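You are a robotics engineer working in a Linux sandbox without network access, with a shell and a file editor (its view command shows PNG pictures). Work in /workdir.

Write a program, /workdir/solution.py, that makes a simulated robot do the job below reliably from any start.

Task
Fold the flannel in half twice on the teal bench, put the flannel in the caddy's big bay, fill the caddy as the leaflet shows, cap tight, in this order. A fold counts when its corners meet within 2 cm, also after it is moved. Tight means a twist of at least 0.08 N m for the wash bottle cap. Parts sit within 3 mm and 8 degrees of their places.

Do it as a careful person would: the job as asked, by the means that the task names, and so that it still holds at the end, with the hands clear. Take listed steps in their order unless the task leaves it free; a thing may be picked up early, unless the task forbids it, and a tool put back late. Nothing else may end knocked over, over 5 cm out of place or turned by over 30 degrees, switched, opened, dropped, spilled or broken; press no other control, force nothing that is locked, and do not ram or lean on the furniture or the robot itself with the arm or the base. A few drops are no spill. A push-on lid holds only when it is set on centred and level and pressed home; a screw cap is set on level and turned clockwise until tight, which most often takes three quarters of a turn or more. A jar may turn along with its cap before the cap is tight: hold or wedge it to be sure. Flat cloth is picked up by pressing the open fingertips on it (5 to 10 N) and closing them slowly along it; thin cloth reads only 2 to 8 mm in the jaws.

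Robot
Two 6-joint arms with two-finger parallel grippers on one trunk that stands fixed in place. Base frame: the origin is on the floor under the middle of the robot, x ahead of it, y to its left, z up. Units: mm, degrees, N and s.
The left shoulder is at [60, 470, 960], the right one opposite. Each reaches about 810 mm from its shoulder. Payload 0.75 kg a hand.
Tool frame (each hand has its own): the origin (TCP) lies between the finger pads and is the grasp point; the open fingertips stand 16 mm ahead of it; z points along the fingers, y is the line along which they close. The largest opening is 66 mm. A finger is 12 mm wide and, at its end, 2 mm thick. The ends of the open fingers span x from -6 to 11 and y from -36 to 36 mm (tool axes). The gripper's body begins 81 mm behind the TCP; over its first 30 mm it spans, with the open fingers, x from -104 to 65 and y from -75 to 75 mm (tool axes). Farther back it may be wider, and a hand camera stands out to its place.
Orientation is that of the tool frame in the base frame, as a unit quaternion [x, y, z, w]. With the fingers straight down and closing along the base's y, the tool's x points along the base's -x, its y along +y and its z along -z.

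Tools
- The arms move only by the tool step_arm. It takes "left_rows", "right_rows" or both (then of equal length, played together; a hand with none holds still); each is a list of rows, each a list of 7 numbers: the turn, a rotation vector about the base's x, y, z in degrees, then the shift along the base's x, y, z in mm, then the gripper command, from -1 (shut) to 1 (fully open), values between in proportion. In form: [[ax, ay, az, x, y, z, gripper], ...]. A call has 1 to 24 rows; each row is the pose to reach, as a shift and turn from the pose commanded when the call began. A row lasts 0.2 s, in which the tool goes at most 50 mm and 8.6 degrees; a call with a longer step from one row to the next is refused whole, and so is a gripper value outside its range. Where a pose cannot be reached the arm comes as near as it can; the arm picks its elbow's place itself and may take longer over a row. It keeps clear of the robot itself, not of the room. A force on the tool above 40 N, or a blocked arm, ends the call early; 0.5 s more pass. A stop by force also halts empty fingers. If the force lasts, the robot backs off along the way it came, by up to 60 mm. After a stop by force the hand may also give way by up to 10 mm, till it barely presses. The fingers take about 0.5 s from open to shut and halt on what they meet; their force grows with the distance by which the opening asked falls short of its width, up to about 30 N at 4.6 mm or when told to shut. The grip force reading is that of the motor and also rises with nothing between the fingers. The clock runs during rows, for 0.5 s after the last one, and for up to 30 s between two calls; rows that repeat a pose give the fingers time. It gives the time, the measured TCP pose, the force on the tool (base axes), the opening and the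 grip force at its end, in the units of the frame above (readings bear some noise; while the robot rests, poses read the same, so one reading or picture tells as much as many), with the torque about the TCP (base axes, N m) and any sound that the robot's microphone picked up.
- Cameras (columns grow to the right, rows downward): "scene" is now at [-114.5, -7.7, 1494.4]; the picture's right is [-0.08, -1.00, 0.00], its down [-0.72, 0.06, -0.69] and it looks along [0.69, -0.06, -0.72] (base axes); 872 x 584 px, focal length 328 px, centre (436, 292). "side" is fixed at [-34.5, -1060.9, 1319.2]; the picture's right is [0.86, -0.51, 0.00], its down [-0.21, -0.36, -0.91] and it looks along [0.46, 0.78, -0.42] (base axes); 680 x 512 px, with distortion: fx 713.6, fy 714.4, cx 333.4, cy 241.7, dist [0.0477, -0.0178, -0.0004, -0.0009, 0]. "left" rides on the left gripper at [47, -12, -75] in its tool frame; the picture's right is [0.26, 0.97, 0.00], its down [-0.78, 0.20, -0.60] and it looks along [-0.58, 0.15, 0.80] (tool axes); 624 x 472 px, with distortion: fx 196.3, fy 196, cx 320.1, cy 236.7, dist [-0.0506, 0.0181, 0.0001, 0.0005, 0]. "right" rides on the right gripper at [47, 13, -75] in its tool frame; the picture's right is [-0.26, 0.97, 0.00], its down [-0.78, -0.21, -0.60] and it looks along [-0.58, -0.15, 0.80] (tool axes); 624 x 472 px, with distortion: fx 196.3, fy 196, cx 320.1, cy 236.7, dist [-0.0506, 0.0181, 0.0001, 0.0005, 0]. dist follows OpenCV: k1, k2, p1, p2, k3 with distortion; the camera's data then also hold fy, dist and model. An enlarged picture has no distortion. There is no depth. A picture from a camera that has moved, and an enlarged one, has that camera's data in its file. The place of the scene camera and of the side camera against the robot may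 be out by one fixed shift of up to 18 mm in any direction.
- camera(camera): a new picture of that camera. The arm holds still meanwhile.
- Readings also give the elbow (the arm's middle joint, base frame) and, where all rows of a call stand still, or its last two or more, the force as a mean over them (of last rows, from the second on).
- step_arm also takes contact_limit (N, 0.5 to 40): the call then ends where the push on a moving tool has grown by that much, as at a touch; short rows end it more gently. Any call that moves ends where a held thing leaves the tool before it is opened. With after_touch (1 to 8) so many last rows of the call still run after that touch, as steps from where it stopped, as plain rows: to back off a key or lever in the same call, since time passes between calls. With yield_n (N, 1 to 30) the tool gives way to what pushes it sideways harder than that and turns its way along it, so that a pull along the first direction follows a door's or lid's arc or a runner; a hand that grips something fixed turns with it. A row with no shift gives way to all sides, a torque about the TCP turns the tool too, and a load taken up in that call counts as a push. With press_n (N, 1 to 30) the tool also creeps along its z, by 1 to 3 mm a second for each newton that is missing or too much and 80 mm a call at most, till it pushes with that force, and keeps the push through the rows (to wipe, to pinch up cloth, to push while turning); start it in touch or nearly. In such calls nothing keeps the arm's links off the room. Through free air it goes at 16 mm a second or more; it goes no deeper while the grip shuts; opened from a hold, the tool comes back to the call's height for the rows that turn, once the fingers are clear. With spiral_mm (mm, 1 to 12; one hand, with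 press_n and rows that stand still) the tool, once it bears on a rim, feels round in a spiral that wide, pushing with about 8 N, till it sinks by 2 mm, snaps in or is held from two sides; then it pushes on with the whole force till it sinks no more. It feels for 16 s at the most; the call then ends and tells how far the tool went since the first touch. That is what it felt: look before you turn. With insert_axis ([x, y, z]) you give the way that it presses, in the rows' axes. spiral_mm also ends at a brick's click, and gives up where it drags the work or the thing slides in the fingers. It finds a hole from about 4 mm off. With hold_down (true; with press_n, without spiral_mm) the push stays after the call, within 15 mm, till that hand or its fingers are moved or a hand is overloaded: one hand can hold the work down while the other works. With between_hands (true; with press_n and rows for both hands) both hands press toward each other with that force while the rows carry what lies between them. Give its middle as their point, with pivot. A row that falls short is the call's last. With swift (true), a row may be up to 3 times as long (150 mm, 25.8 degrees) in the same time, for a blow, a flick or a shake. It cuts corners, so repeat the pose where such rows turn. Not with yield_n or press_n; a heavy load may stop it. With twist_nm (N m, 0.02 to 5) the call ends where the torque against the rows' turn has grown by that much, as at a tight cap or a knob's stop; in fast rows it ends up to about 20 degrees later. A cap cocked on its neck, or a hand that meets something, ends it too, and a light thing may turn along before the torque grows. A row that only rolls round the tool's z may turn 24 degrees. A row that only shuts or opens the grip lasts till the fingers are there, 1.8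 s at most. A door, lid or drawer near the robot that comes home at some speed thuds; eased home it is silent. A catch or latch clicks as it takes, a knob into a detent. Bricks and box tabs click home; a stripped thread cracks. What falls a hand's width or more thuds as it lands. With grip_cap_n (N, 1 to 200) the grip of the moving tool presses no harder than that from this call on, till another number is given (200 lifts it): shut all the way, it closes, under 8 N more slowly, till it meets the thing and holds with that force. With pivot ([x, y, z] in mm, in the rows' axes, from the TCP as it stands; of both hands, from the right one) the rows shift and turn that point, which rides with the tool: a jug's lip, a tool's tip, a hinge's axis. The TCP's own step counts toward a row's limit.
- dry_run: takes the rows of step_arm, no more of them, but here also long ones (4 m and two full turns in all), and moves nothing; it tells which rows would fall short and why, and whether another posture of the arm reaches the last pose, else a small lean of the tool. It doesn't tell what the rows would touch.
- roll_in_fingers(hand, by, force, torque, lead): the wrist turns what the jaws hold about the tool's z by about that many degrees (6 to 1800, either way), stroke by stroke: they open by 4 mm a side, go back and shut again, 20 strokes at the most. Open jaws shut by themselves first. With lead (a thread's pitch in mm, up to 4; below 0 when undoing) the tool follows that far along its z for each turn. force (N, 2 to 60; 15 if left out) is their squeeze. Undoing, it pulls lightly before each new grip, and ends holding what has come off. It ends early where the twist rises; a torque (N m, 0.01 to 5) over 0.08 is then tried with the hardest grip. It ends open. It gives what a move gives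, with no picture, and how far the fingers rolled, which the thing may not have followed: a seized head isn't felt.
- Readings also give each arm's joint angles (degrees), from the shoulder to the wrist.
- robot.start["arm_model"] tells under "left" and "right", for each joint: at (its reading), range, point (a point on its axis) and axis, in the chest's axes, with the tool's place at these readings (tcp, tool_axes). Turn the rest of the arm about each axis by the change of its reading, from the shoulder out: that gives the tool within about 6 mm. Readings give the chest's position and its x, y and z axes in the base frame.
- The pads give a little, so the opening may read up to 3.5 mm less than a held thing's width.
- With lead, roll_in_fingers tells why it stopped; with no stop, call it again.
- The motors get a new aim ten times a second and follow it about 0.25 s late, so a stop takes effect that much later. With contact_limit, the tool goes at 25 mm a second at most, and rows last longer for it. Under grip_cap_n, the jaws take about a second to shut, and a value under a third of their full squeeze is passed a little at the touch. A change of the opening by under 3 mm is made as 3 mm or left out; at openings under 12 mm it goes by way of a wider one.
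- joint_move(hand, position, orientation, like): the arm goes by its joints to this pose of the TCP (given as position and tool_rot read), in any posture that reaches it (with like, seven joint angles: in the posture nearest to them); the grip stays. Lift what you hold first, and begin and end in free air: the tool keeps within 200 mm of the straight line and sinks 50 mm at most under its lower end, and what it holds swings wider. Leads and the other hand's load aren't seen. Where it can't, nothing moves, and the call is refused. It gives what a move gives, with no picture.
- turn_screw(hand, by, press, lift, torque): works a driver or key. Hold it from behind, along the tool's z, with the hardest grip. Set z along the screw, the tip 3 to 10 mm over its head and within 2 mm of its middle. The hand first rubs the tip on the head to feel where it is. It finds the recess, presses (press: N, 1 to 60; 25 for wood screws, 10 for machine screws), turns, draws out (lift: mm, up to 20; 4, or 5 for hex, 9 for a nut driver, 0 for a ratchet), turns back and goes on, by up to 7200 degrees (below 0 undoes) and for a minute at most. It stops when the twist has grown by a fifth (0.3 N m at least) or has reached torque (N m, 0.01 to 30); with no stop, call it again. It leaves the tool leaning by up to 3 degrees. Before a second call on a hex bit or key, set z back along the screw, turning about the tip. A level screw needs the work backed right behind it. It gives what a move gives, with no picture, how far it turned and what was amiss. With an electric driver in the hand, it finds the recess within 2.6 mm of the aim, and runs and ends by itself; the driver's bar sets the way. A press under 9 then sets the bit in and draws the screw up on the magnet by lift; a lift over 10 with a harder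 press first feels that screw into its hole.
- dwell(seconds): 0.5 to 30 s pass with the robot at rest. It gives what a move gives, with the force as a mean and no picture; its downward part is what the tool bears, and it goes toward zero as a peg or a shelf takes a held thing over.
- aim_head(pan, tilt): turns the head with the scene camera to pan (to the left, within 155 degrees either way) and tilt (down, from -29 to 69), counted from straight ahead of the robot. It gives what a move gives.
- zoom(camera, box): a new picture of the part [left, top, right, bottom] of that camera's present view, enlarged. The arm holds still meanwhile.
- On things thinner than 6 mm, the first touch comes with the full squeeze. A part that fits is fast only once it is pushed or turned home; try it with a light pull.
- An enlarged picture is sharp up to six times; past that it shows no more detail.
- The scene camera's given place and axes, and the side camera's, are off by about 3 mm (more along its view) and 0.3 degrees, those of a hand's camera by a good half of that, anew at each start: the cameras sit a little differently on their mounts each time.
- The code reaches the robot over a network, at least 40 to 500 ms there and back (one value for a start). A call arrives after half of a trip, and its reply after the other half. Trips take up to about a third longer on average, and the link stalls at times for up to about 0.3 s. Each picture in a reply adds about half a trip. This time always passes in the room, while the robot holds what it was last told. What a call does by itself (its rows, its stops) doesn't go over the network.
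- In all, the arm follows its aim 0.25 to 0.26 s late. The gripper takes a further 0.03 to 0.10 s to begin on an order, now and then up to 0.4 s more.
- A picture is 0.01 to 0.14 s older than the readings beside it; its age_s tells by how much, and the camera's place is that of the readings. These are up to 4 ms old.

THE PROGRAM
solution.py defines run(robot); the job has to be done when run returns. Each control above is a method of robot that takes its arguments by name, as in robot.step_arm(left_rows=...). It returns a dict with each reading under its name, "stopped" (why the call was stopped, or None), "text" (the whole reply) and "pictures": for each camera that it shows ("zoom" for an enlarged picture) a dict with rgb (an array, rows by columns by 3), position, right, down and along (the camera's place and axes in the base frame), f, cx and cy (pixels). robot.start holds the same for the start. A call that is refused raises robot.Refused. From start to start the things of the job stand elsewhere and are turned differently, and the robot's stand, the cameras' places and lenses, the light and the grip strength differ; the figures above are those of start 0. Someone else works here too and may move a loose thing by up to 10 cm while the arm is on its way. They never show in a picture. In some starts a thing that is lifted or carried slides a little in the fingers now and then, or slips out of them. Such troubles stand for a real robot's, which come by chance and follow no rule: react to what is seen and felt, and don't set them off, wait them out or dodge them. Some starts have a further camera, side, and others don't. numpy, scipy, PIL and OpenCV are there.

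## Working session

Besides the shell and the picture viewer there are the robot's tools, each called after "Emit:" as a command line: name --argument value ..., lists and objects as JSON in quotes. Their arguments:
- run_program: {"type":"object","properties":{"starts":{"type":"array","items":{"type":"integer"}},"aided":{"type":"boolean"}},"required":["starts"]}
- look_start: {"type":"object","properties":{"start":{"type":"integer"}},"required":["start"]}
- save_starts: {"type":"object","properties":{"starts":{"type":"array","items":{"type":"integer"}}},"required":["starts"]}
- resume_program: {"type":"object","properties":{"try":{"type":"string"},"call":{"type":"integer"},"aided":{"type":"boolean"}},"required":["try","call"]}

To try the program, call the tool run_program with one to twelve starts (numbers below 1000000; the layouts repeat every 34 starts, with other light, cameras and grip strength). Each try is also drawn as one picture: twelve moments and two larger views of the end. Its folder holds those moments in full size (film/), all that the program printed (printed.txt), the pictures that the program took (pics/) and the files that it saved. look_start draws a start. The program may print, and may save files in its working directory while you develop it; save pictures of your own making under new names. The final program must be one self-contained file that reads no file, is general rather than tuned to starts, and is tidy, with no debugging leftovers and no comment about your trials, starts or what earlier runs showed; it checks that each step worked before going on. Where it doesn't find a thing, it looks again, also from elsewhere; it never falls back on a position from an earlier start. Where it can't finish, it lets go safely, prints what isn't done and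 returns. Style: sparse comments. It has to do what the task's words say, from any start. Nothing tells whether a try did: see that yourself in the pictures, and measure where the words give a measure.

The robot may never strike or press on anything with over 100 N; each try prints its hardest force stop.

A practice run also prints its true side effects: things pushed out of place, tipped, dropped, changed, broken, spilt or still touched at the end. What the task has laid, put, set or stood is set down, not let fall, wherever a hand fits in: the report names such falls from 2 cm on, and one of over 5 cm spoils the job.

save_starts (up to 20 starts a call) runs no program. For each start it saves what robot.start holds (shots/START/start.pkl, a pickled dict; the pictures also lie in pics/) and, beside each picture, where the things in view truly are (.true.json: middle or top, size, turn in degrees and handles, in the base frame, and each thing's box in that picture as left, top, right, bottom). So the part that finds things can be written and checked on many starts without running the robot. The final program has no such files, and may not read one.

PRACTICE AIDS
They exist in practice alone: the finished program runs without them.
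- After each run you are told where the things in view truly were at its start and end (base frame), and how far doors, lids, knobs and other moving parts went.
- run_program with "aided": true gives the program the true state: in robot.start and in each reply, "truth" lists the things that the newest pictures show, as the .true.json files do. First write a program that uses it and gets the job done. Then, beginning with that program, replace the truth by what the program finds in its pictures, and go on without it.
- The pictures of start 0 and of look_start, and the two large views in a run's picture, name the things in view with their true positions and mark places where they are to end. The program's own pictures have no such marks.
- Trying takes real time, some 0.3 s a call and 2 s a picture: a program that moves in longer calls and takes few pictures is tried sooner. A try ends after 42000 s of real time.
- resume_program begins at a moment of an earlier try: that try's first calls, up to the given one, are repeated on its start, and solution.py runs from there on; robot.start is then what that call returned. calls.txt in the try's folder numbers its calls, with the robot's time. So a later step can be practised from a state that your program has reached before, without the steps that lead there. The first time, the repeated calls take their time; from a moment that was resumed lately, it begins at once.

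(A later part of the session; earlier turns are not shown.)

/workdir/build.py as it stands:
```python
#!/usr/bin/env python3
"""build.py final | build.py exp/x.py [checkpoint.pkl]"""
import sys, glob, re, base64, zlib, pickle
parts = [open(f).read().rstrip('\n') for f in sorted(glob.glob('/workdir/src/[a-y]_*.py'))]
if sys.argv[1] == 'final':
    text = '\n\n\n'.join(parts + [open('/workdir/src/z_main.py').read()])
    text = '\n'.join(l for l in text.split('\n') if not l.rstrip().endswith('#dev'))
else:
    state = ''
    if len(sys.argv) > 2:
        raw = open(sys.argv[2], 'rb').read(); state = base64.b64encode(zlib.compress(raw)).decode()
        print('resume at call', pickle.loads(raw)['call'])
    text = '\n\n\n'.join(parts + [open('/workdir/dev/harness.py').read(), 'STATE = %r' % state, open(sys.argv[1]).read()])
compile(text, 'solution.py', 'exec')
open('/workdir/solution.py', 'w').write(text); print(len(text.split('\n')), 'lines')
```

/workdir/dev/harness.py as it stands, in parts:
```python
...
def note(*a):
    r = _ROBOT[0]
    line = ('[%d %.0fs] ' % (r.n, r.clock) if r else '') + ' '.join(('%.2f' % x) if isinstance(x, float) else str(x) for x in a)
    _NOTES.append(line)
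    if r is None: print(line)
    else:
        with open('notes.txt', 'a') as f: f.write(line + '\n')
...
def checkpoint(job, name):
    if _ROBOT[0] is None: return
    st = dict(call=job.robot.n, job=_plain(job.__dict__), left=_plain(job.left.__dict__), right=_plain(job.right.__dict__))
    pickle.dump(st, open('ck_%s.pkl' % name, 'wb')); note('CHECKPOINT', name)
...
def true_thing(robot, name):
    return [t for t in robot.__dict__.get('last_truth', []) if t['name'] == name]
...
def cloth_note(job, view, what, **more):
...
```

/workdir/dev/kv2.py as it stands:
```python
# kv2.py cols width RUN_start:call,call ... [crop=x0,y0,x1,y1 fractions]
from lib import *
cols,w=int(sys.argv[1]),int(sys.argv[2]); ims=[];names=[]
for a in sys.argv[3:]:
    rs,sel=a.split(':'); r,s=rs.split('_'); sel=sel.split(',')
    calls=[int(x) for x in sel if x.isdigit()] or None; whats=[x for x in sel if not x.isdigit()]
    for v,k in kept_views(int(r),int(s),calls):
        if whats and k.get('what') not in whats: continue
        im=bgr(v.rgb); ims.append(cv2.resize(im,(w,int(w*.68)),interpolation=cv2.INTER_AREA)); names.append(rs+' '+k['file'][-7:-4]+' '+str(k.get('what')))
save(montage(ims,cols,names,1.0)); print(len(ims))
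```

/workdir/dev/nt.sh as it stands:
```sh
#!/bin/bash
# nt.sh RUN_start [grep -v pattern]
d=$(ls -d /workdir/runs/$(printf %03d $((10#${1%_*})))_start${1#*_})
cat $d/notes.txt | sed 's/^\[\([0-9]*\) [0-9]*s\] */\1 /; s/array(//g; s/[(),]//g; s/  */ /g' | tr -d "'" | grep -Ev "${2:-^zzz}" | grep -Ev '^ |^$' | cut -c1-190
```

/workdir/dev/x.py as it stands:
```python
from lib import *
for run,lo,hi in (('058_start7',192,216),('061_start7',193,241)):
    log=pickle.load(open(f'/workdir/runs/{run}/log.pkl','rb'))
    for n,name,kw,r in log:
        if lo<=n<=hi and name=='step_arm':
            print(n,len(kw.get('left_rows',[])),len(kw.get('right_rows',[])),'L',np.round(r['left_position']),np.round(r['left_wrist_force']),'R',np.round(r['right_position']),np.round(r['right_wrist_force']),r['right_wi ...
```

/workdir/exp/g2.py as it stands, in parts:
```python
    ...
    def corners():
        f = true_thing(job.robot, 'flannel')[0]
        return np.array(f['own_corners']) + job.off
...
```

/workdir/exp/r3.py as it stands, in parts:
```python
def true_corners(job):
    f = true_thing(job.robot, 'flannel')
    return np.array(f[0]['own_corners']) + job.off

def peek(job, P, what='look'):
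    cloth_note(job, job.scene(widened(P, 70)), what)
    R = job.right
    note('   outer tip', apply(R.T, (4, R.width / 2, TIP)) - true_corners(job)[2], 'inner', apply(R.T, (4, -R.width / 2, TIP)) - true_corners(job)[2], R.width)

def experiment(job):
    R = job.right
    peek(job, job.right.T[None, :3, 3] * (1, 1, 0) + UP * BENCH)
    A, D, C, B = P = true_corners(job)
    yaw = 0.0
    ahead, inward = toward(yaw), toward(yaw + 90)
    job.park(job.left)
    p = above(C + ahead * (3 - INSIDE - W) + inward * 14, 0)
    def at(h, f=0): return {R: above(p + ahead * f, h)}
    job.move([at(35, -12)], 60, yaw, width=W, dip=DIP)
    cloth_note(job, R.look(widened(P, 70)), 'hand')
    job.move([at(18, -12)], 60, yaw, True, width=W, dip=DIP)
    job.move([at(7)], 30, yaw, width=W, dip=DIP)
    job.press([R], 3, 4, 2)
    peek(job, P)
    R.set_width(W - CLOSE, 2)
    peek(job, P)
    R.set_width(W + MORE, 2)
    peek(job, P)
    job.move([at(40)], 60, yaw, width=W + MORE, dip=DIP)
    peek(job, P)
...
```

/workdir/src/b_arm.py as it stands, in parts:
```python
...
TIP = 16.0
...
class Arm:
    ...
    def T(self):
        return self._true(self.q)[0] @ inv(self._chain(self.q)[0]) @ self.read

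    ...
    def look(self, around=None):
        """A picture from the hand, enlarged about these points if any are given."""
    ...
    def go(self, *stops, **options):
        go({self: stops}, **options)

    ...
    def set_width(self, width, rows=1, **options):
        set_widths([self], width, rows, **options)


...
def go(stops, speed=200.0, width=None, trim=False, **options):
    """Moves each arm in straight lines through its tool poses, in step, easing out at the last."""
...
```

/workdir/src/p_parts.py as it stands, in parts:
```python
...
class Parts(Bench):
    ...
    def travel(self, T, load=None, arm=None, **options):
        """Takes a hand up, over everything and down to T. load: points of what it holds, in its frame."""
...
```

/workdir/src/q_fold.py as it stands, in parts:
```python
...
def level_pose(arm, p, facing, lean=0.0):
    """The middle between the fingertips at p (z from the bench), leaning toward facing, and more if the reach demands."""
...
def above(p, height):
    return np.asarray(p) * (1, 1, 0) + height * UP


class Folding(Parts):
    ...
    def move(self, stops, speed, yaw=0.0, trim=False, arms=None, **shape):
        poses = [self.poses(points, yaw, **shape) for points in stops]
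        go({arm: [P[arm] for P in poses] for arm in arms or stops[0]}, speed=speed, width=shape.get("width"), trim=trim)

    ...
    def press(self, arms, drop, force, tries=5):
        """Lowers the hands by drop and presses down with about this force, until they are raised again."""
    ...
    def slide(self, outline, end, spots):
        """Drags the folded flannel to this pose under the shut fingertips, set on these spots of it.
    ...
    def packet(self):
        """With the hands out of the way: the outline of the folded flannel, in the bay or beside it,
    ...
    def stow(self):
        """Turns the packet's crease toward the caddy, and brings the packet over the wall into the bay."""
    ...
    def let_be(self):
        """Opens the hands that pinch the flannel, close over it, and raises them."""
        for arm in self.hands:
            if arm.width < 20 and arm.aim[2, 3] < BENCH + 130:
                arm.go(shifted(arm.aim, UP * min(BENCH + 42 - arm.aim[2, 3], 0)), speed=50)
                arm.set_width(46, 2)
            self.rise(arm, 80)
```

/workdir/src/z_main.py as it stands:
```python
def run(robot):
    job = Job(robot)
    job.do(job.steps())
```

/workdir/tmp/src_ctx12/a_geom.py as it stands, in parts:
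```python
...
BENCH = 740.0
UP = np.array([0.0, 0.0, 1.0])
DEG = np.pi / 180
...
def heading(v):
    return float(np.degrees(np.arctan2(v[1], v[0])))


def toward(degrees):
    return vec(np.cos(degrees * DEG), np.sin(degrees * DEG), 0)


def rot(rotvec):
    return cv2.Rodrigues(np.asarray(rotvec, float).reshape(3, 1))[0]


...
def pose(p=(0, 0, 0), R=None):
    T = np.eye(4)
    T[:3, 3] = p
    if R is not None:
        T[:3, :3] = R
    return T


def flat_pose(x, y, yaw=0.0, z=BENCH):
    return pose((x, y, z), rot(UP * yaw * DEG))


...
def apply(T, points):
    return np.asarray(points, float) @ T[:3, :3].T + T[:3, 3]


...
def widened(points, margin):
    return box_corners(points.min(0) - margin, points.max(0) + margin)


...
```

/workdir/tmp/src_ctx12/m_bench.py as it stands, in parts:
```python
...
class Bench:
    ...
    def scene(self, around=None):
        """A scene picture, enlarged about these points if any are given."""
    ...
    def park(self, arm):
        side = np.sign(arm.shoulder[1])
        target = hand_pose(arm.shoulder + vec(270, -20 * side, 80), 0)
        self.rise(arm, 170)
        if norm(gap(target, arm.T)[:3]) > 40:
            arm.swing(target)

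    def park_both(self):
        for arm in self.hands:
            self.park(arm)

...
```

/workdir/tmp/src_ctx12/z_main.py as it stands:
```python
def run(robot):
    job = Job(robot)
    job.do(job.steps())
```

Emit:
resume_program --try "083_start63" --call 126 --aided true

```text
start 63: the program ran to its end; ended at 294 s after 16 calls; force stops 0; side effects: none; picture: runs/086_start63/film.png
truly, at the start (base frame, mm): flannel middle [504.0, 295.0, 741.0], its own corners [[400.0, 491.0, 741.0], [312.0, 202.0, 741.0], [600.0, 107.0, 741.0], [689.0, 396.0, 743.0]], 100% lying open; teal bench top [620.0, 80.0, 740.0], turned -90.0 degrees; caddy's big bay top [551.0, -70.0, 748.0], turned -90.0 degrees; velvet record brush middle [423.0, -326.0, 758.0], turned -174.0 degrees; record wash bottle middle [437.0, -256.0, 780.0], turned 109.0 degrees; record weight middle [337.0, -250.0, 758.0], turned -115.0 degrees; spindle adapter middle [545.0, -431.0, 749.0], turned 11.0 degrees; spindle adapter middle [527.0, -244.0, 749.0], turned -9.0 degrees; stylus brush middle [650.0, -312.0, 760.0], turned -111.0 degrees; wash bottle cap middle [413.0, -438.0, 749.0], turned -100.0 degrees; record care caddy middle [485.0, -70.0, 761.0], turned -90.0 degrees; brush stand middle [595.0, -235.0, 749.0], turned 180.0 degrees
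truly, at the end (base frame, mm): flannel middle [404.0, 148.0, 745.0], its own corners [[474.0, 74.0, 742.0], [481.0, 79.0, 743.0], [474.0, 78.0, 752.0], [472.0, 81.0, 741.0]], 27% lying open; teal bench top [620.0, 80.0, 740.0], turned -90.0 degrees; caddy's big bay top [551.0, -70.0, 748.0], turned -90.0 degrees; velvet record brush middle [423.0, -326.0, 758.0], turned -174.0 degrees; record wash bottle middle [437.0, -256.0, 780.0], turned 109.0 degrees; record weight middle [337.0, -250.0, 758.0], turned -115.0 degrees; spindle adapter middle [545.0, -431.0, 749.0], turned 11.0 degrees; spindle adapter middle [527.0, -244.0, 749.0], turned -9.0 degrees; stylus brush middle [650.0, -312.0, 760.0], turned -111.0 degrees; wash bottle cap middle [413.0, -438.0, 749.0], turned -100.0 degrees; record care caddy middle [485.0, -70.0, 761.0], turned -90.0 degrees; brush stand middle [595.0, -235.0, 749.0], turned 180.0 degrees; leaflet middle [826.0, -43.0, 873.0], turned -82.0 degrees
```

```bash
cd /workdir/dev; python3 corners.py 086_63; ./nt.sh 086_63 TRUE
```

```text
== 086_63
127 look      A[ 7 2 1]        D[ 2 9 2]        C[ 1 -5 17]      zB 1 max 21 (2d 14)
136 look      A[ 6 2 0]        D[ 1 9 1]        C[ 0 -1 3]       zB 1 max 10 (2d 10)
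138 look      A[ 7 2 0]        D[ 2 10 1]       C[ 2 -9 3]       zB 1 max 19 (2d 19)
140 look      A[ 7 2 1]        D[ 2 9 0]        C[ 2 3 3]        zB 1 max 9 (2d 9)
142 look      A[ 7 2 1]        D[ 2 9 2]        C[ 3 2 11]       zB 1 max 12 (2d 9)
127 outer tip [-10.15 20.66 21.11] inner [32.94 18.25 31.08] 44.30
134 press [right 3.5 push 4.0 f 1.7 [-8.3 -8.5]]
135 press [right 3.1 push 6.3 f 3.5 [-6.5 -7.8]]
136 outer tip [-46.38 12.31 2.49] inner [-8.09 12.36 3.27] 38.30
138 outer tip [-30.53 13.09 2.34] inner [-8.64 13.16 2.79] 21.90
140 outer tip [-48.81 13.03 2.6 ] inner [-7.23 12.98 3.78] 41.60
142 outer tip [-48.91 16.18 31.8 ] inner [-7.02 16.35 32.43] 41.90
142 END wall 52.78 cpu 0.83
```

```bash
cd /workdir; sed -i 's/^INSIDE, W, CLOSE, MORE, DIP = .*/INSIDE, W, CLOSE, MORE, DIP = 2, 38, 14, 6, 0/' exp/r3.py; python3 - <<'E'
s=open('exp/r3.py').read()
s=s.replace("    peek(job, P)\nINSIDE","    peek(job, P)\n    if true_corners(job)[2][2] < BENCH + 10: job.stow()\nINSIDE")
open('exp/r3.py','w').write(s)
E
./build.py exp/r3.py runs/083_start63/ck_fold2.pkl
```

```text
resume at call 126
2289 lines
```

Emit:
resume_program --try "083_start63" --call 126 --aided true

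```text
start 63: the program ran to its end; ended at 293 s after 15 calls; force stops 0; side effects: none; picture: runs/087_start63/film.png
truly, at the start (base frame, mm): flannel middle [504.0, 295.0, 741.0], its own corners [[400.0, 491.0, 741.0], [312.0, 202.0, 741.0], [600.0, 107.0, 741.0], [689.0, 396.0, 743.0]], 100% lying open; teal bench top [620.0, 80.0, 740.0], turned -90.0 degrees; caddy's big bay top [551.0, -70.0, 748.0], turned -90.0 degrees; velvet record brush middle [423.0, -326.0, 758.0], turned -174.0 degrees; record wash bottle middle [437.0, -256.0, 780.0], turned 109.0 degrees; record weight middle [337.0, -250.0, 758.0], turned -115.0 degrees; spindle adapter middle [545.0, -431.0, 749.0], turned 11.0 degrees; spindle adapter middle [527.0, -244.0, 749.0], turned -9.0 degrees; stylus brush middle [650.0, -312.0, 760.0], turned -111.0 degrees; wash bottle cap middle [413.0, -438.0, 749.0], turned -100.0 degrees; record care caddy middle [485.0, -70.0, 761.0], turned -90.0 degrees; brush stand middle [595.0, -235.0, 749.0], turned 180.0 degrees
truly, at the end (base frame, mm): flannel middle [404.0, 148.0, 745.0], its own corners [[474.0, 74.0, 742.0], [482.0, 79.0, 743.0], [470.0, 78.0, 750.0], [472.0, 81.0, 741.0]], 27% lying open; teal bench top [620.0, 80.0, 740.0], turned -90.0 degrees; caddy's big bay top [551.0, -70.0, 748.0], turned -90.0 degrees; velvet record brush middle [423.0, -326.0, 758.0], turned -174.0 degrees; record wash bottle middle [437.0, -256.0, 780.0], turned 109.0 degrees; record weight middle [337.0, -250.0, 758.0], turned -115.0 degrees; spindle adapter middle [545.0, -431.0, 749.0], turned 11.0 degrees; spindle adapter middle [527.0, -244.0, 749.0], turned -9.0 degrees; stylus brush middle [650.0, -312.0,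 760.0], turned -111.0 degrees; wash bottle cap middle [413.0, -438.0, 749.0], turned -100.0 degrees; record care caddy middle [485.0, -70.0, 761.0], turned -90.0 degrees; brush stand middle [595.0, -235.0, 749.0], turned 180.0 degrees; leaflet middle [826.0, -43.0, 873.0], turned -82.0 degrees
```

```bash
cd /workdir/dev; python3 corners.py 087_63; ./nt.sh 087_63 'TRUE|press|follow'
```

```text
== 087_63
127 look      A[ 7 2 1]        D[ 2 9 2]        C[ 1 -5 17]      zB 1 max 21 (2d 14)
135 look      A[ 7 2 1]        D[ 1 10 1]       C[ 1 -1 4]       zB 1 max 11 (2d 11)
137 look      A[ 7 2 0]        D[ 1 9 2]        C[  3 -10  4]    zB 1 max 19 (2d 19)
139 look      A[ 7 2 1]        D[ 2 10 2]       C[ 2 -2 8]       zB 1 max 13 (2d 12)
141 look      A[ 7 2 1]        D[ 2 10 2]       C[ 3 -2 9]       zB 1 max 14 (2d 12)
127 outer tip [-10.15 20.66 21.11] inner [32.94 18.25 31.08] 44.30
135 outer tip [-42.06 13.17 1.49] inner [-3.51 13.08 3.43] 38.60
137 outer tip [-31.17 12.84 1.96] inner [-9.31 12.85 3.25] 21.90
139 outer tip [-40.12 14.06 -2.63] inner [ 3.51 14.08 -0.06] 43.70
141 outer tip [-40.59 15.69 32.35] inner [ 3.34 15.83 34.71] 44.00
141 END wall 36.98 cpu 0.77
```

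```bash
cd /workdir; ls runs/087_start63/pics | head -20; ls runs/083_start63/pics | head -6; cd dev; python3 kv2.py 2 900 84_63:131,135,138,143
```

```text
159_zoom.json
159_zoom.png
160_zoom.json
160_zoom.png
164_zoom.json
164_zoom.png
169_zoom.json
169_zoom.png
171_zoom.json
171_zoom.png
173_zoom.json
173_zoom.png
175_zoom.json
175_zoom.png
000_left.json
000_left.png
000_right.json
000_right.png
000_scene.json
000_scene.png
4
```

View /workdir/tmp/a.png

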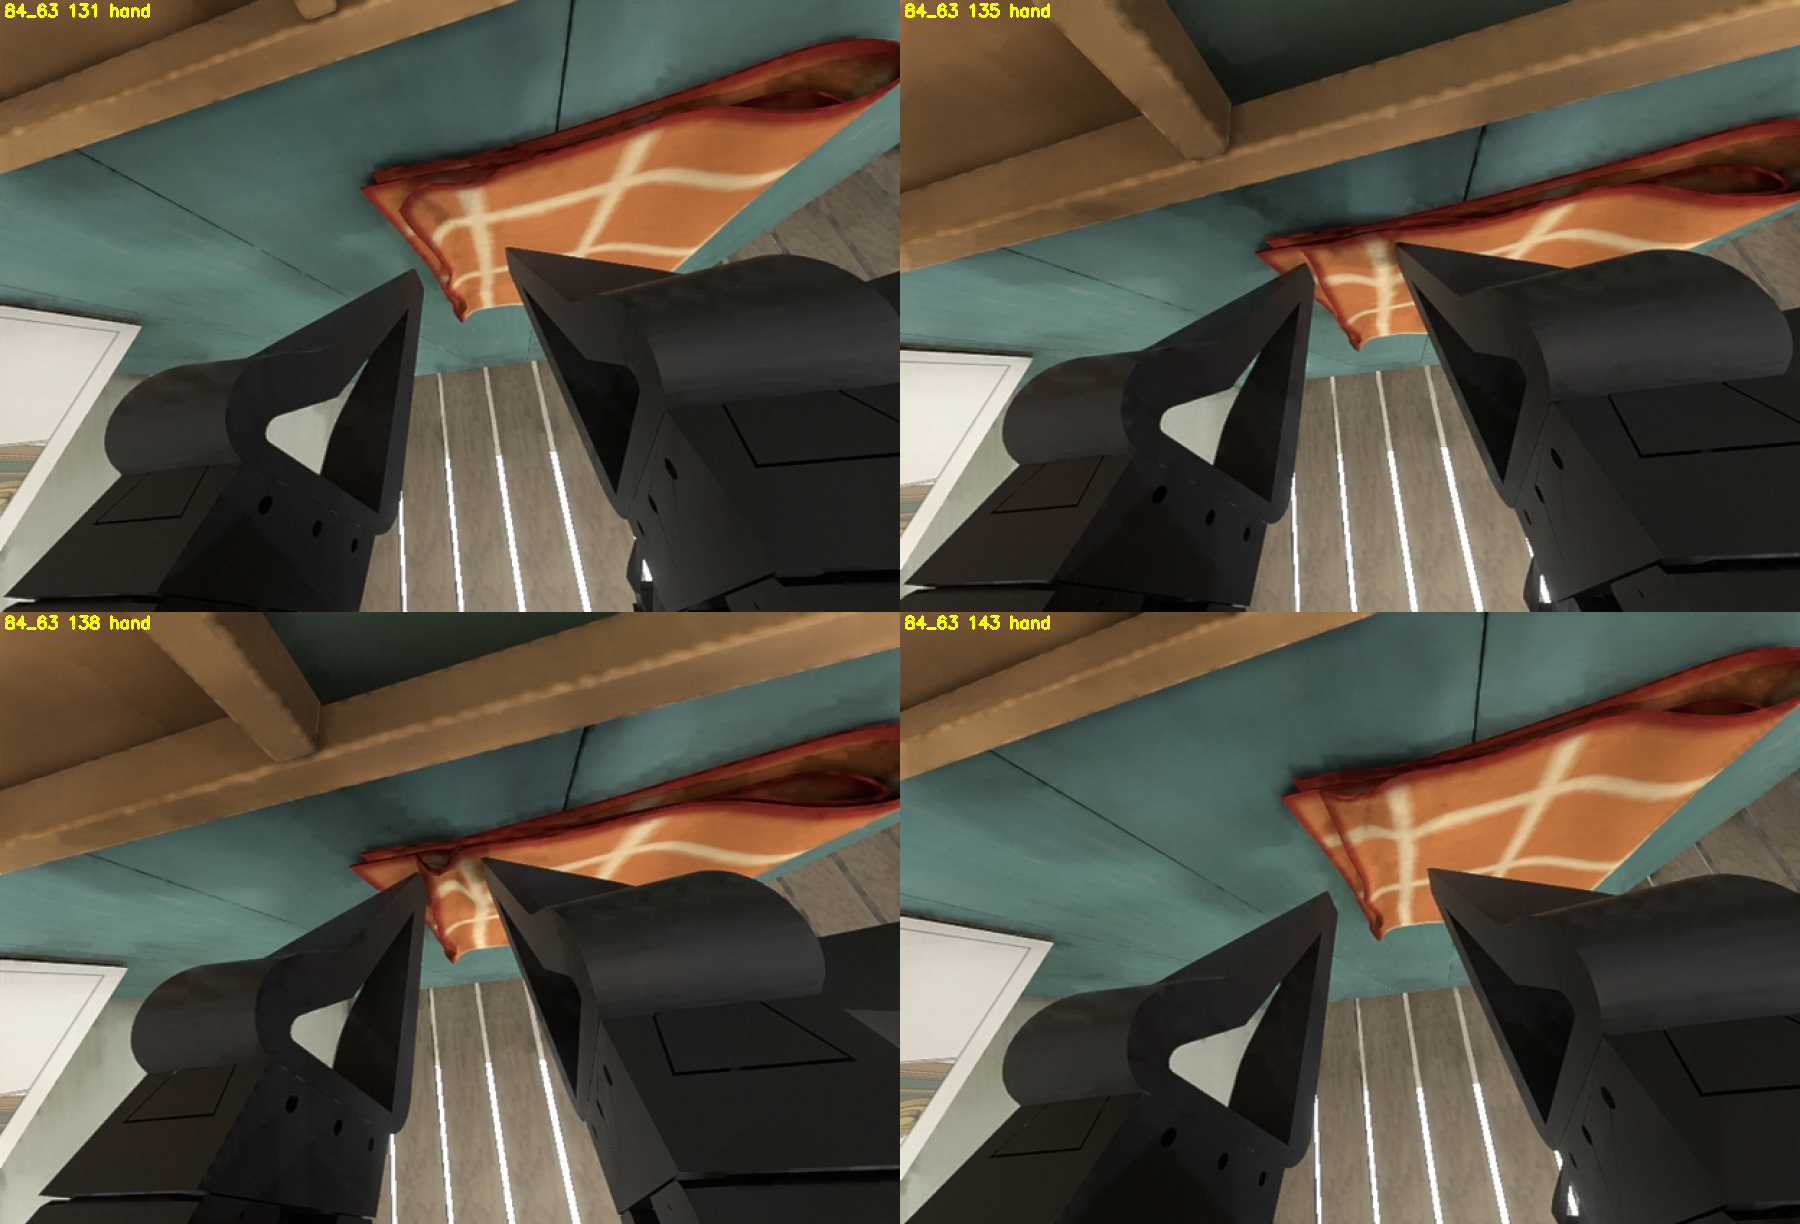

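```bash
cd /workdir; sed -i 's/^INSIDE, W, CLOSE, MORE, DIP = .*/INSIDE, W, CLOSE, MORE, DIP = 6, 38, 14, 4, 0/; s/if true_corners(job)\[2\]\[2\] < BENCH + 10: job.stow()/job.stow()/' exp/r3.py; ./build.py exp/r3.py runs/083_start63/ck_fold2.pkl
```

```text
resume at call 126
2289 lines
```

Emit:
resume_program --try "083_start63" --call 126 --aided true

```text
start 63: the program ran to its end; ended at 453 s after 79 calls; force stops 0; side effects: none; picture: runs/088_start63/film.png
truly, at the start (base frame, mm): flannel middle [504.0, 295.0, 741.0], its own corners [[400.0, 491.0, 741.0], [312.0, 202.0, 741.0], [600.0, 107.0, 741.0], [689.0, 396.0, 743.0]], 100% lying open; teal bench top [620.0, 80.0, 740.0], turned -90.0 degrees; caddy's big bay top [551.0, -70.0, 748.0], turned -90.0 degrees; velvet record brush middle [423.0, -326.0, 758.0], turned -174.0 degrees; record wash bottle middle [437.0, -256.0, 780.0], turned 109.0 degrees; record weight middle [337.0, -250.0, 758.0], turned -115.0 degrees; spindle adapter middle [545.0, -431.0, 749.0], turned 11.0 degrees; spindle adapter middle [527.0, -244.0, 749.0], turned -9.0 degrees; stylus brush middle [650.0, -312.0, 760.0], turned -111.0 degrees; wash bottle cap middle [413.0, -438.0, 749.0], turned -100.0 degrees; record care caddy middle [485.0, -70.0, 761.0], turned -90.0 degrees; brush stand middle [595.0, -235.0, 749.0], turned 180.0 degrees
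truly, at the end (base frame, mm): flannel middle [550.0, -73.0, 753.0], its own corners [[629.0, -3.0, 750.0], [624.0, 1.0, 751.0], [625.0, -7.0, 760.0], [620.0, -11.0, 749.0]], 26% lying open; teal bench top [620.0, 80.0, 740.0], turned -90.0 degrees; caddy's big bay top [551.0, -70.0, 748.0], turned -90.0 degrees; velvet record brush middle [423.0, -326.0, 758.0], turned -174.0 degrees; record wash bottle middle [437.0, -256.0, 780.0], turned 109.0 degrees; record weight middle [337.0, -250.0, 758.0], turned -115.0 degrees; spindle adapter middle [545.0, -431.0, 749.0], turned 11.0 degrees; spindle adapter middle [527.0, -244.0, 749.0], turned -9.0 degrees; stylus brush middle [650.0, -312.0, 760.0], turned -111.0 degrees; wash bottle cap middle [413.0, -438.0, 749.0], turned -100.0 degrees
```

```bash
cd /workdir/dev; python3 corners.py 088_63; ./nt.sh 088_63 'TRUE|press|follow|outer'
```

```text
== 088_63
127 look      A[ 7 2 1]        D[ 2 9 2]        C[ 1 -5 17]      zB 1 max 21 (2d 14)
136 look      A[ 6 2 0]        D[ 1 9 1]        C[ 0 -1 3]       zB 1 max 10 (2d 10)
138 look      A[ 7 2 0]        D[ 2 10 1]       C[ 2 -9 3]       zB 1 max 19 (2d 19)
140 look      A[ 7 2 1]        D[ 2 9 0]        C[ 2 3 3]        zB 1 max 9 (2d 9)
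142 look      A[ 7 2 1]        D[ 2 9 2]        C[ 3 2 11]       zB 1 max 12 (2d 9)
145 packet    A[ 7 2 1]        D[ 2 9 2]        C[ 3 2 11]       zB 1 max 12 (2d 9)
163 packet    A[ 8 3 1]        D[ 4 10 2]       C[ 5 1 10]       zB 1 max 12 (2d 10)
180 packet    A[ 7 2 1]        D[ 2 10 2]       C[ 5 1 10]       zB 1 max 12 (2d 10)
197 pressed   A[ 7 3 1]        D[ 2 9 2]        C[ 5 2 5]        zB 1 max 10 (2d 9)
205 packet    A[ 9 8 1]        D[ 3 12 2]       C[ 5 4 11]       zB 9 max 13 (2d 13)
145 packet [[-208.0 288.0] [-222.0 140.0] [-81.0 148.0] [-69.0 292.0]] [141.93 164.44] -1.71 -60.69
151 slid [left [ 5.6 -1. 0. ] right [ 8. 10.3 -0.3]]
163 packet [[-205.0 298.0] [-228.0 158.0] [-83.0 128.0] [-69.0 267.0]] [159.89 146.62] -10.12 59.88
168 slid [left [-7.9 2.3 9.3] right [-1.3 -1.3 0.1]]
180 packet [[-114.0 300.0] [-132.0 160.0] [20.0 141.0] [21.0 281.0]] [162.79 146.97] -5.94 63.15
180 CHECKPOINT beside
188 crease 3.00
192 CHECKPOINT draped
205 packet [[-69.0 67.0] [-74.0 -64.0] [74.0 -88.0] [82.0 62.0]] [158.58 158.94] -4.14 63.23
205 CHECKPOINT stowed
205 END wall 323.41 cpu 4.60
```

```bash
cd /workdir/dev; cat top.py | head -30; python3 kv2.py 3 620 88_63:pressed 83_63:pressed 83_39:pressed 83_47:pressed 82_22:pressed 82_13:pressed; for r in 088_63 083_63 083_39 083_47 082_22 082_13; do echo $r; ./nt.sh $r | sed -n '/CHECKPOINT beside/,/CHECKPOINT stowed/p' | grep -E 'press|crease|TRUE' | cut -c1-150; done
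```

```text
"""top.py cols RUN_start:calls|whats ...: plan views (z=12) aligned on true corner B, 2 px/mm, with a 20 mm scale"""
from lib import *
cols=int(sys.argv[1]); ims=[];names=[]
for a in sys.argv[2:]:
    rs,sel=a.split(':'); r,s=rs.split('_'); sel=sel.split(',')
    calls=[int(x) for x in sel if x.isdigit()] or None; whats=[x for x in sel if not x.isdigit()]
    for v,k in kept_views(int(r),int(s),calls):
        if whats and k.get('what') not in whats: continue
        t=[t for t in k.get('truth') or [] if t['name']=='flannel'][0]; P=np.array(t['own_corners']); B=P[3]
        K=2; ys=B[1]+35-np.arange(0,220*K)/K; xs=B[0]+35-np.arange(0,220*K)/K
        X,Y=np.meshgrid(xs,ys,indexing='ij'); pts=np.stack([X,Y,np.full(X.shape,B[2]+8)],-1)
        px=v.project(pts).astype(np.float32); im=cv2.remap(bgr(v.rgb),px[...,0],px[...,1],cv2.INTER_CUBIC)
        for i in range(0,200,20): cv2.line(im,((35+i)*K,220*K-12),((35+i)*K,220*K),(255,255,255),1)
        for p,c in zip(P,[(0,255,0),(255,255,0),(255,0,255),(255,255,255)]): cv2.circle(im,(int((B[1]+35-p[1])*K),int((B[0]+35-p[0])*K)),2,c,-1)
        ims.append(im); names.append(rs+' '+k['file'][-7:-4])
save(montage(ims,cols,names,1.0))
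6
088_63
184 press [left 3.1 push 6.0 f 4.3 [-4.4 3.1] right 1.4 push 6.0 f 3.1 [-5.8 -7.4]]
185 press [left 3.2 push 7.7 f 3.3 [-3. 1.3] right 1.3 push 8.9 f 4.5 [-5.1 -6.6]]
186 press [left 2.7 push 10.4 f 4.2 [-3.6 2. ] right 1.1 push 10.4 f 6.4 [-1.7 -3.5]]
188 crease 3.00
195 press [right 11.0 push 6.0 f 4.1 [-7.3 -7. ]]
196 press [right 10.9 push 7.9 f 5.5 [-4.1 -4.1]]
197 TRUE pressed [[579 101 2] [575 108 3] [577 100 6] [572 99 1]] top 50.00 AB 7 DC 9 max 10
205 TRUE packet [[632 -3 10] [627 1 11] [628 -7 20] [623 -11 9]] top 30.00 AB 12 DC 12 max 13
083_63
170 press [left 3.4 push 6.0 f 4.5 [-5.3 2.5] right 1.3 push 6.0 f 3.1 [ -8.8 -10.3]]
171 press [left 3.1 push 7.5 f 2.0 [-2.9 2.1] right 1.2 push 8.9 f 4.0 [-5.9 -7.4]]
172 press [left 2.6 push 11.5 f 5.2 [-5. 2.] right 1.0 push 10.9 f 4.4 [-5.4 -5.8]]
174 crease 2.70
181 press [right 10.7 push 6.0 f 3.6 [-6.1 -6.6]]
182 press [right 10.3 push 8.4 f 4.3 [-5.5 -5.3]]
183 press [right 10.2 push 10.1 f 5.0 [-1.8 -2. ]]
184 TRUE pressed [[577 102 2] [573 109 4] [574 100 8] [570 100 1]] top 54.00 AB 7 DC 10 max 10
192 TRUE packet [[621 6 11] [616 9 11] [620 -8 22] [613 -1 9]] top 31.00 AB 11 DC 21 max 21
083_39
169 press [left 4.0 push 6.0 f 3.2 [-5.8 4. ] right 2.0 push 6.0 f 3.3 [-8.9 -6.7]]
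170 press [left 3.6 push 8.8 f 4.2 [-5.7 3.2] right 1.9 push 8.7 f 3.7 [-4.8 -5.7]]
171 press [left 3.6 push 10.6 f 4.8 [-3.3 2.8] right 1.8 push 11.0 f 3.7 [ 1. -0.4]]
173 crease 3.20
180 press [right 10.9 push 6.0 f 1.4 [-1.7 -1.8]]
181 press [right 10.3 push 10.6 f 2.7 [ 1.3 -0.3]]
182 press [right 9.9 push 13.9 f 5.2 [-1.3 -2.1]]
183 TRUE pressed [[625 0 2] [623 12 1] [617 10 12] [622 -4 1]] top 44.00 AB 5 DC 13 max 18
191 TRUE packet [[654 -98 10] [648 -82 10] [648 -95 22] [650 -101 9]] top 30.00 AB 5 DC 18 max 19
083_47
167 press [left 2.3 push 6.0 f 5.0 [-4.2 2.3] right 1.5 push 6.0 f 3.9 [-4.8 -7.7]]
168 press [right 1.4 push 8.1 f 3.7 [ 0.6 -1.8]]
169 press [right 1.3 push 10.4 f 4.7 [-0.7 -1. ]]
171 crease 3.90
178 press [right 11.3 push 6.0 f 3.2 [ 1.3 -0.4]]
179 press [right 10.8 push 8.8 f 3.2 [ 0.1 -1.7]]
180 press [right 10.1 push 11.6 f 4.5 [-0.3 0.7]]
181 TRUE pressed [[519 93 2] [515 103 5] [514 90 12] [517 89 1]] top 39.00 AB 5 DC 15 max 15
189 TRUE packet [[524 -8 11] [519 -5 19] [522 -20 20] [522 -16 9]] top 31.00 AB 8 DC 15 max 15
082_22
190 press [left 3.5 push 6.0 f 4.0 [-5.1 3.4] right 2.5 push 6.0 f 4.1 [-5.5 -8.2]]
191 press [left 3.3 push 8.0 f 5.8 [-4.9 1.1] right 2.2 push 7.9 f 2.2 [-0.2 -0.5]]
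192 press [right 1.6 push 11.7 f 5.3 [-4.2 -7.8]]
194 crease 2.90
201 press [right 11.2 push 6.0 f 2.4 [-3.3 -6. ]]
202 press [right 10.3 push 9.6 f 4.8 [-4.2 -6.6]]
203 press [right 10.2 push 10.8 f 4.7 [-0.8 -3.3]]
204 TRUE pressed [[533 146 1] [527 155 2] [528 141 11] [529 136 1]] top 52.00 AB 11 DC 17 max 19
212 TRUE packet [[576 48 9] [570 51 11] [571 40 21] [572 32 9]] top 35.00 AB 16 DC 15 max 19
082_13
159 press [left 2.8 push 6.0 f 4.0 [-3.8 3. ] right 1.3 push 6.0 f 3.8 [ -6.4 -10.2]]
160 press [left 2.8 push 8.0 f 4.1 [-3.8 2.9] right 1.5 push 8.2 f 3.6 [1.7 0.8]]
161 press [left 2.9 push 9.9 f 4.2 [-3. 2.7] right 1.3 push 10.6 f 5.8 [-1.9 -2.9]]
163 crease 2.70
170 press [right 10.2 push 6.0 f 2.4 [-4.1 -4.2]]
171 press [right 9.8 push 9.6 f 4.5 [-4.4 -4.2]]
172 press [right 10.0 push 11.1 f 5.3 [-0.3 -0.8]]
173 TRUE pressed [[515 98 1] [506 111 1] [508 96 6] [513 91 1]] top 41.00 AB 7 DC 16 max 21
181 TRUE packet [[511 4 9] [500 10 14] [504 -2 21] [511 -8 9]] top 32.00 AB 12 DC 14 max 22
```

View /workdir/tmp/a.png

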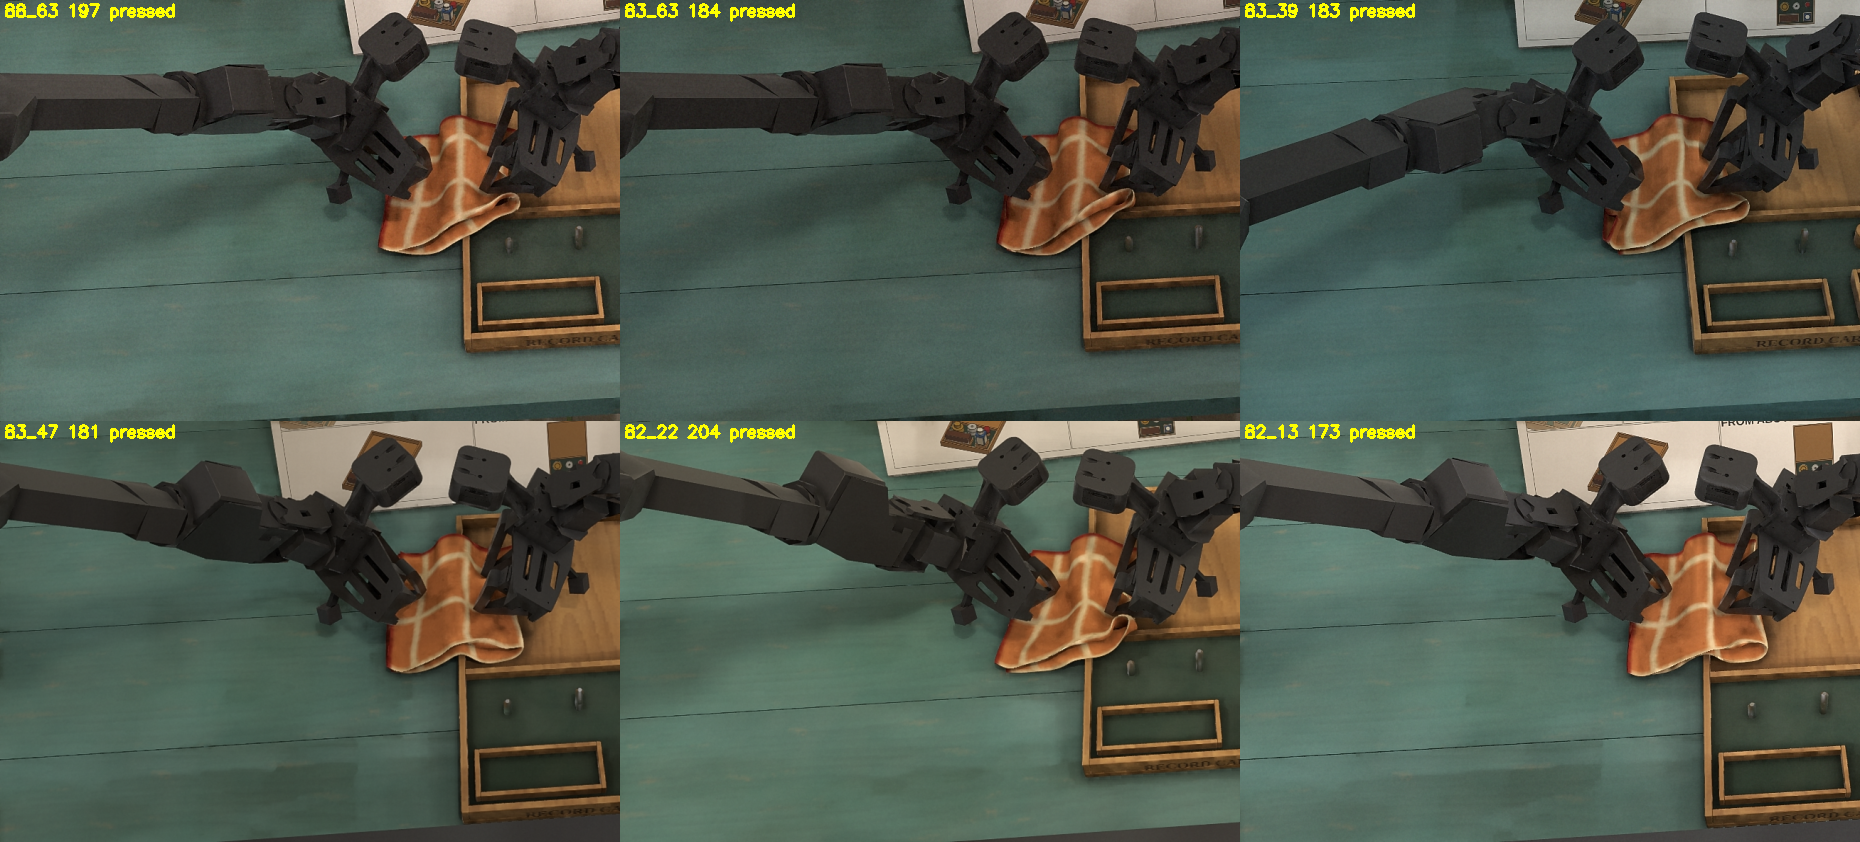

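```bash
cd /workdir
cat > exp/r4.py <<'E'
def true_corners(job):
    f = true_thing(job.robot, 'flannel')
    return np.array(f[0]['own_corners']) + job.off

def peek(job, P, what='look'):
    cloth_note(job, job.scene(widened(P, 70)), what)
    R = job.right
    note('   tips vs D', apply(R.T, (4, -R.width / 2, TIP)) - true_corners(job)[1], apply(R.T, (4, R.width / 2, TIP)) - true_corners(job)[1], R.width)

def experiment(job):
    R = job.right
    peek(job, job.right.T[None, :3, 3] * (1, 1, 0) + UP * BENCH)
    job.park(job.left)
    for k in range(2):
        A, D, C, B = P = true_corners(job)
        yaw = 0.0
        ahead, inward = toward(yaw), toward(yaw + 90)
        p = above(D + ahead * (-INSIDE - W) + inward * 16, 0)
        def at(h, f=0): return {R: above(p + ahead * f, h)}
        job.move([at(35)], 60, yaw, width=W, dip=DIP)
        job.move([at(18)], 60, yaw, True, width=W, dip=DIP)
        job.press([R], 14, 4, 2)
        peek(job, P)
        R.set_width(W - CLOSE, 2)
        peek(job, P)
        cloth_note(job, R.look(widened(P, 50)), 'hand')
        job.move([at(40)], 60, yaw, width=W - CLOSE, dip=DIP)
        peek(job, P)
INSIDE, W, CLOSE, DIP = 1, 28, 8, 3
E
./build.py exp/r4.py runs/083_start63/ck_fold2.pkl
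```

```text
resume at call 126
2286 lines
```

Emit:
resume_program --try "083_start63" --call 126 --aided true

```text
start 63: the program ran to its end; ended at 302 s after 23 calls; force stops 0; side effects: none; picture: runs/089_start63/film.png
truly, at the start (base frame, mm): flannel middle [504.0, 295.0, 741.0], its own corners [[400.0, 491.0, 741.0], [312.0, 202.0, 741.0], [600.0, 107.0, 741.0], [689.0, 396.0, 743.0]], 100% lying open; teal bench top [620.0, 80.0, 740.0], turned -90.0 degrees; caddy's big bay top [551.0, -70.0, 748.0], turned -90.0 degrees; velvet record brush middle [423.0, -326.0, 758.0], turned -174.0 degrees; record wash bottle middle [437.0, -256.0, 780.0], turned 109.0 degrees; record weight middle [337.0, -250.0, 758.0], turned -115.0 degrees; spindle adapter middle [545.0, -431.0, 749.0], turned 11.0 degrees; spindle adapter middle [527.0, -244.0, 749.0], turned -9.0 degrees; stylus brush middle [650.0, -312.0, 760.0], turned -111.0 degrees; wash bottle cap middle [413.0, -438.0, 749.0], turned -100.0 degrees; record care caddy middle [485.0, -70.0, 761.0], turned -90.0 degrees; brush stand middle [595.0, -235.0, 749.0], turned 180.0 degrees
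truly, at the end (base frame, mm): flannel middle [408.0, 147.0, 745.0], its own corners [[483.0, 76.0, 742.0], [490.0, 82.0, 743.0], [475.0, 81.0, 758.0], [480.0, 83.0, 741.0]], 27% lying open; teal bench top [620.0, 80.0, 740.0], turned -90.0 degrees; caddy's big bay top [551.0, -70.0, 748.0], turned -90.0 degrees; velvet record brush middle [423.0, -326.0, 758.0], turned -174.0 degrees; record wash bottle middle [437.0, -256.0, 780.0], turned 109.0 degrees; record weight middle [337.0, -250.0, 758.0], turned -115.0 degrees; spindle adapter middle [545.0, -431.0, 749.0], turned 11.0 degrees; spindle adapter middle [527.0, -244.0, 749.0], turned -9.0 degrees; stylus brush middle [650.0, -312.0, 760.0], turned -111.0 degrees; wash bottle cap middle [413.0, -438.0, 749.0], turned -100.0 degrees; record care caddy middle [485.0, -70.0, 761.0], turned -90.0 degrees; brush stand middle [595.0, -235.0, 749.0], turned 180.0 degrees; leaflet middle [826.0, -43.0, 873.0], turned -82.0 degrees
```

```bash
cd /workdir/dev; python3 corners.py 089_63; ./nt.sh 089_63 'TRUE|follow|outer'
```

```text
== 089_63
127 look      A[ 7 2 1]        D[ 2 9 2]        C[ 1 -5 17]      zB 1 max 21 (2d 14)
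134 look      A[ 7 2 1]        D[ 2 10 1]       C[ 2 -3 10]      zB 1 max 16 (2d 13)
136 look      A[ 7 2 0]        D[ 1 10 1]       C[ 2 -3 9]       zB 1 max 15 (2d 13)
139 look      A[ 6 3 1]        D[ 1 10 2]       C[ 1 -5 17]      zB 1 max 21 (2d 15)
144 look      A[ 7 2 1]        D[ 2 9 1]        C[ 2 -2 8]       zB 1 max 13 (2d 11)
146 look      A[ 7 2 1]        D[ 2 9 1]        C[ 1 -3 9]       zB 1 max 14 (2d 12)
149 look      A[ 7 3 1]        D[ 2 10 2]       C[ 2 -5 17]      zB 1 max 21 (2d 15)
127 tips vs D [18.94 19.25 46.08] [-24.15 21.66 36.11] 44.30
132 press [right 3.4 push 4.0 f 2.8 [-8.5 -9.7]]
133 press [right 3.4 push 5.2 f 2.3 [-4.9 -4.8]]
134 tips vs D [-0.19 14.84 8.79] [-28.31 14.88 4.79] 28.40
136 tips vs D [-8.92 12.84 7.24] [-28.93 12.87 4.46] 20.20
139 tips vs D [-12.31 14.25 42.9 ] [-32.36 14.29 40.42] 20.20
142 press [right 3.2 push 4.0 f 2.5 [-7. -8.5]]
143 press [right 3.2 push 5.5 f 1.7 [-4.8 -4.2]]
144 tips vs D [-2.15 14.49 9.04] [-29.9 14.44 4.6 ] 28.10
146 tips vs D [-10.18 13.56 8.1 ] [-30.13 13.52 4.91] 20.20
149 tips vs D [-12.73 13.11 44.46] [-32.73 13.03 41.58] 20.20
149 END wall 71.32 cpu 0.98
```

```bash
cd /workdir; sed -i 's/^INSIDE, W, CLOSE, DIP = .*/INSIDE, W, CLOSE, DIP = 1, 26, 8, -4/' exp/r4.py; ./build.py exp/r4.py runs/083_start63/ck_fold2.pkl
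```

```text
resume at call 126
2286 lines
```

Emit:
resume_program --try "083_start63" --call 126 --aided true

```text
start 63: the program ran to its end; ended at 302 s after 23 calls; force stops 0; side effects: none; picture: runs/090_start63/film.png
truly, at the start (base frame, mm): flannel middle [504.0, 295.0, 741.0], its own corners [[400.0, 491.0, 741.0], [312.0, 202.0, 741.0], [600.0, 107.0, 741.0], [689.0, 396.0, 743.0]], 100% lying open; teal bench top [620.0, 80.0, 740.0], turned -90.0 degrees; caddy's big bay top [551.0, -70.0, 748.0], turned -90.0 degrees; velvet record brush middle [423.0, -326.0, 758.0], turned -174.0 degrees; record wash bottle middle [437.0, -256.0, 780.0], turned 109.0 degrees; record weight middle [337.0, -250.0, 758.0], turned -115.0 degrees; spindle adapter middle [545.0, -431.0, 749.0], turned 11.0 degrees; spindle adapter middle [527.0, -244.0, 749.0], turned -9.0 degrees; stylus brush middle [650.0, -312.0, 760.0], turned -111.0 degrees; wash bottle cap middle [413.0, -438.0, 749.0], turned -100.0 degrees; record care caddy middle [485.0, -70.0, 761.0], turned -90.0 degrees; brush stand middle [595.0, -235.0, 749.0], turned 180.0 degrees
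truly, at the end (base frame, mm): flannel middle [408.0, 147.0, 745.0], its own corners [[482.0, 77.0, 742.0], [489.0, 82.0, 743.0], [474.0, 82.0, 758.0], [480.0, 84.0, 741.0]], 27% lying open; teal bench top [620.0, 80.0, 740.0], turned -90.0 degrees; caddy's big bay top [551.0, -70.0, 748.0], turned -90.0 degrees; velvet record brush middle [423.0, -326.0, 758.0], turned -174.0 degrees; record wash bottle middle [437.0, -256.0, 780.0], turned 109.0 degrees; record weight middle [337.0, -250.0, 758.0], turned -115.0 degrees; spindle adapter middle [545.0, -431.0, 749.0], turned 11.0 degrees; spindle adapter middle [527.0, -244.0, 749.0], turned -9.0 degrees; stylus brush middle [650.0, -312.0, 760.0], turned -111.0 degrees; wash bottle cap middle [413.0, -438.0, 749.0], turned -100.0 degrees; record care caddy middle [485.0, -70.0, 761.0], turned -90.0 degrees; brush stand middle [595.0, -235.0, 749.0], turned 180.0 degrees; leaflet middle [826.0, -43.0, 873.0], turned -82.0 degrees
```

```bash
cd /workdir/dev; python3 corners.py 090_63; ./nt.sh 090_63 'TRUE|follow|outer'
```

```text
== 090_63
127 look      A[ 7 2 1]        D[ 2 9 2]        C[ 1 -5 17]      zB 1 max 21 (2d 14)
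134 look      A[ 6 2 1]        D[ 1 10 1]       C[ 2 -3 8]       zB 1 max 15 (2d 13)
136 look      A[ 7 2 1]        D[ 1 10 2]       C[ 2 -3 9]       zB 0 max 15 (2d 13)
139 look      A[ 6 2 1]        D[ 1 9 2]        C[ 1 -6 17]      zB 1 max 21 (2d 15)
144 look      A[ 7 3 1]        D[ 1 10 1]       C[ 2 -2 8]       zB 1 max 14 (2d 12)
146 look      A[ 7 2 1]        D[ 2 9 1]        C[ 2 -3 10]      zB 1 max 15 (2d 12)
149 look      A[ 7 2 1]        D[ 2 9 2]        C[ 2 -6 17]      zB 1 max 21 (2d 15)
127 tips vs D [18.94 19.25 46.08] [-24.15 21.66 36.11] 44.30
132 press [right 4.1 push 4.0 f 0.9 [-0.8 -0.1]]
133 press [right 3.3 push 7.1 f 2.9 [-5.8 -6.9]]
134 tips vs D [-2.25 14.39 8.66] [-28.46 14.33 4.74] 26.50
136 tips vs D [-10.06 13.67 6.96] [-28.26 13.65 4.24] 18.40
139 tips vs D [-12.13 13.75 43.36] [-30.39 13.67 41.06] 18.40
142 press [right 3.9 push 4.0 f 1.4 [-6.9 -9.2]]
143 press [right 3.5 push 6.6 f 2.8 [-6.3 -8.3]]
144 tips vs D [-2.92 14.36 9.65] [-28.69 14.26 4.92] 26.20
146 tips vs D [-10.79 13.71 8.08] [-28.59 13.55 4.84] 18.10
149 tips vs D [-10.88 16.6 48.54] [-28.77 16.58 45.76] 18.10
149 END wall 53.75 cpu 0.92
```

```bash
cd /workdir; cat > exp/r5.py <<'E'
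def true_corners(job):
    f = true_thing(job.robot, 'flannel')
    return np.array(f[0]['own_corners']) + job.off

def peek(job, P, what='look'):
    cloth_note(job, job.scene(widened(P, 70)), what)
    R = job.left
    note('   tips vs D', apply(R.T, (4, R.width / 2, TIP)) - true_corners(job)[1], apply(R.T, (4, -R.width / 2, TIP)) - true_corners(job)[1], R.width)

def experiment(job):
    L = job.left
    outline, quarters = job.packet()
    if quarters:
        spot = 62 * toward(30 if quarters > 0 else 100)
        job.slide(outline, flat_pose(*outline.T[:2, 3], np.copysign(90, quarters)), {job.left: spot, job.right: -spot})
        job.let_be()
        job.park_both()
        checkpoint(job, 'round')
        outline, quarters = job.packet()
    yaw = heading(outline.corners[3] - outline.corners[0])
    ahead, out = toward(yaw), toward(yaw + 90)
    for k, (INSIDE, W, CLOSE, DIP) in enumerate(TRIALS):
        A, D, C, B = P = true_corners(job)
        p = D - out * (INSIDE + W / 2) - ahead * 16
        def at(h): return level_pose(L, above(p, h), yaw, 10) @ pose((0, 0, TIP)) @ pose(R=rot((-DIP * DEG, 0, 0))) @ pose((0, 0, -TIP))
        job.travel(at(35), arm=L, width=W)
        L.go(at(18), speed=60, trim=True)
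        job.press([L], 14, 4, 2)
        peek(job, P)
        L.set_width(W - CLOSE, 2)
        peek(job, P)
        cloth_note(job, L.look(widened(P, 50)), 'hand')
        L.go(at(40), speed=60)
        peek(job, P)
TRIALS = [(1, 26, 8, 2), (1, 26, 8, 4)]
E
./build.py exp/r5.py runs/083_start63/ck_fold2.pkl
```

```text
resume at call 126
2292 lines
```

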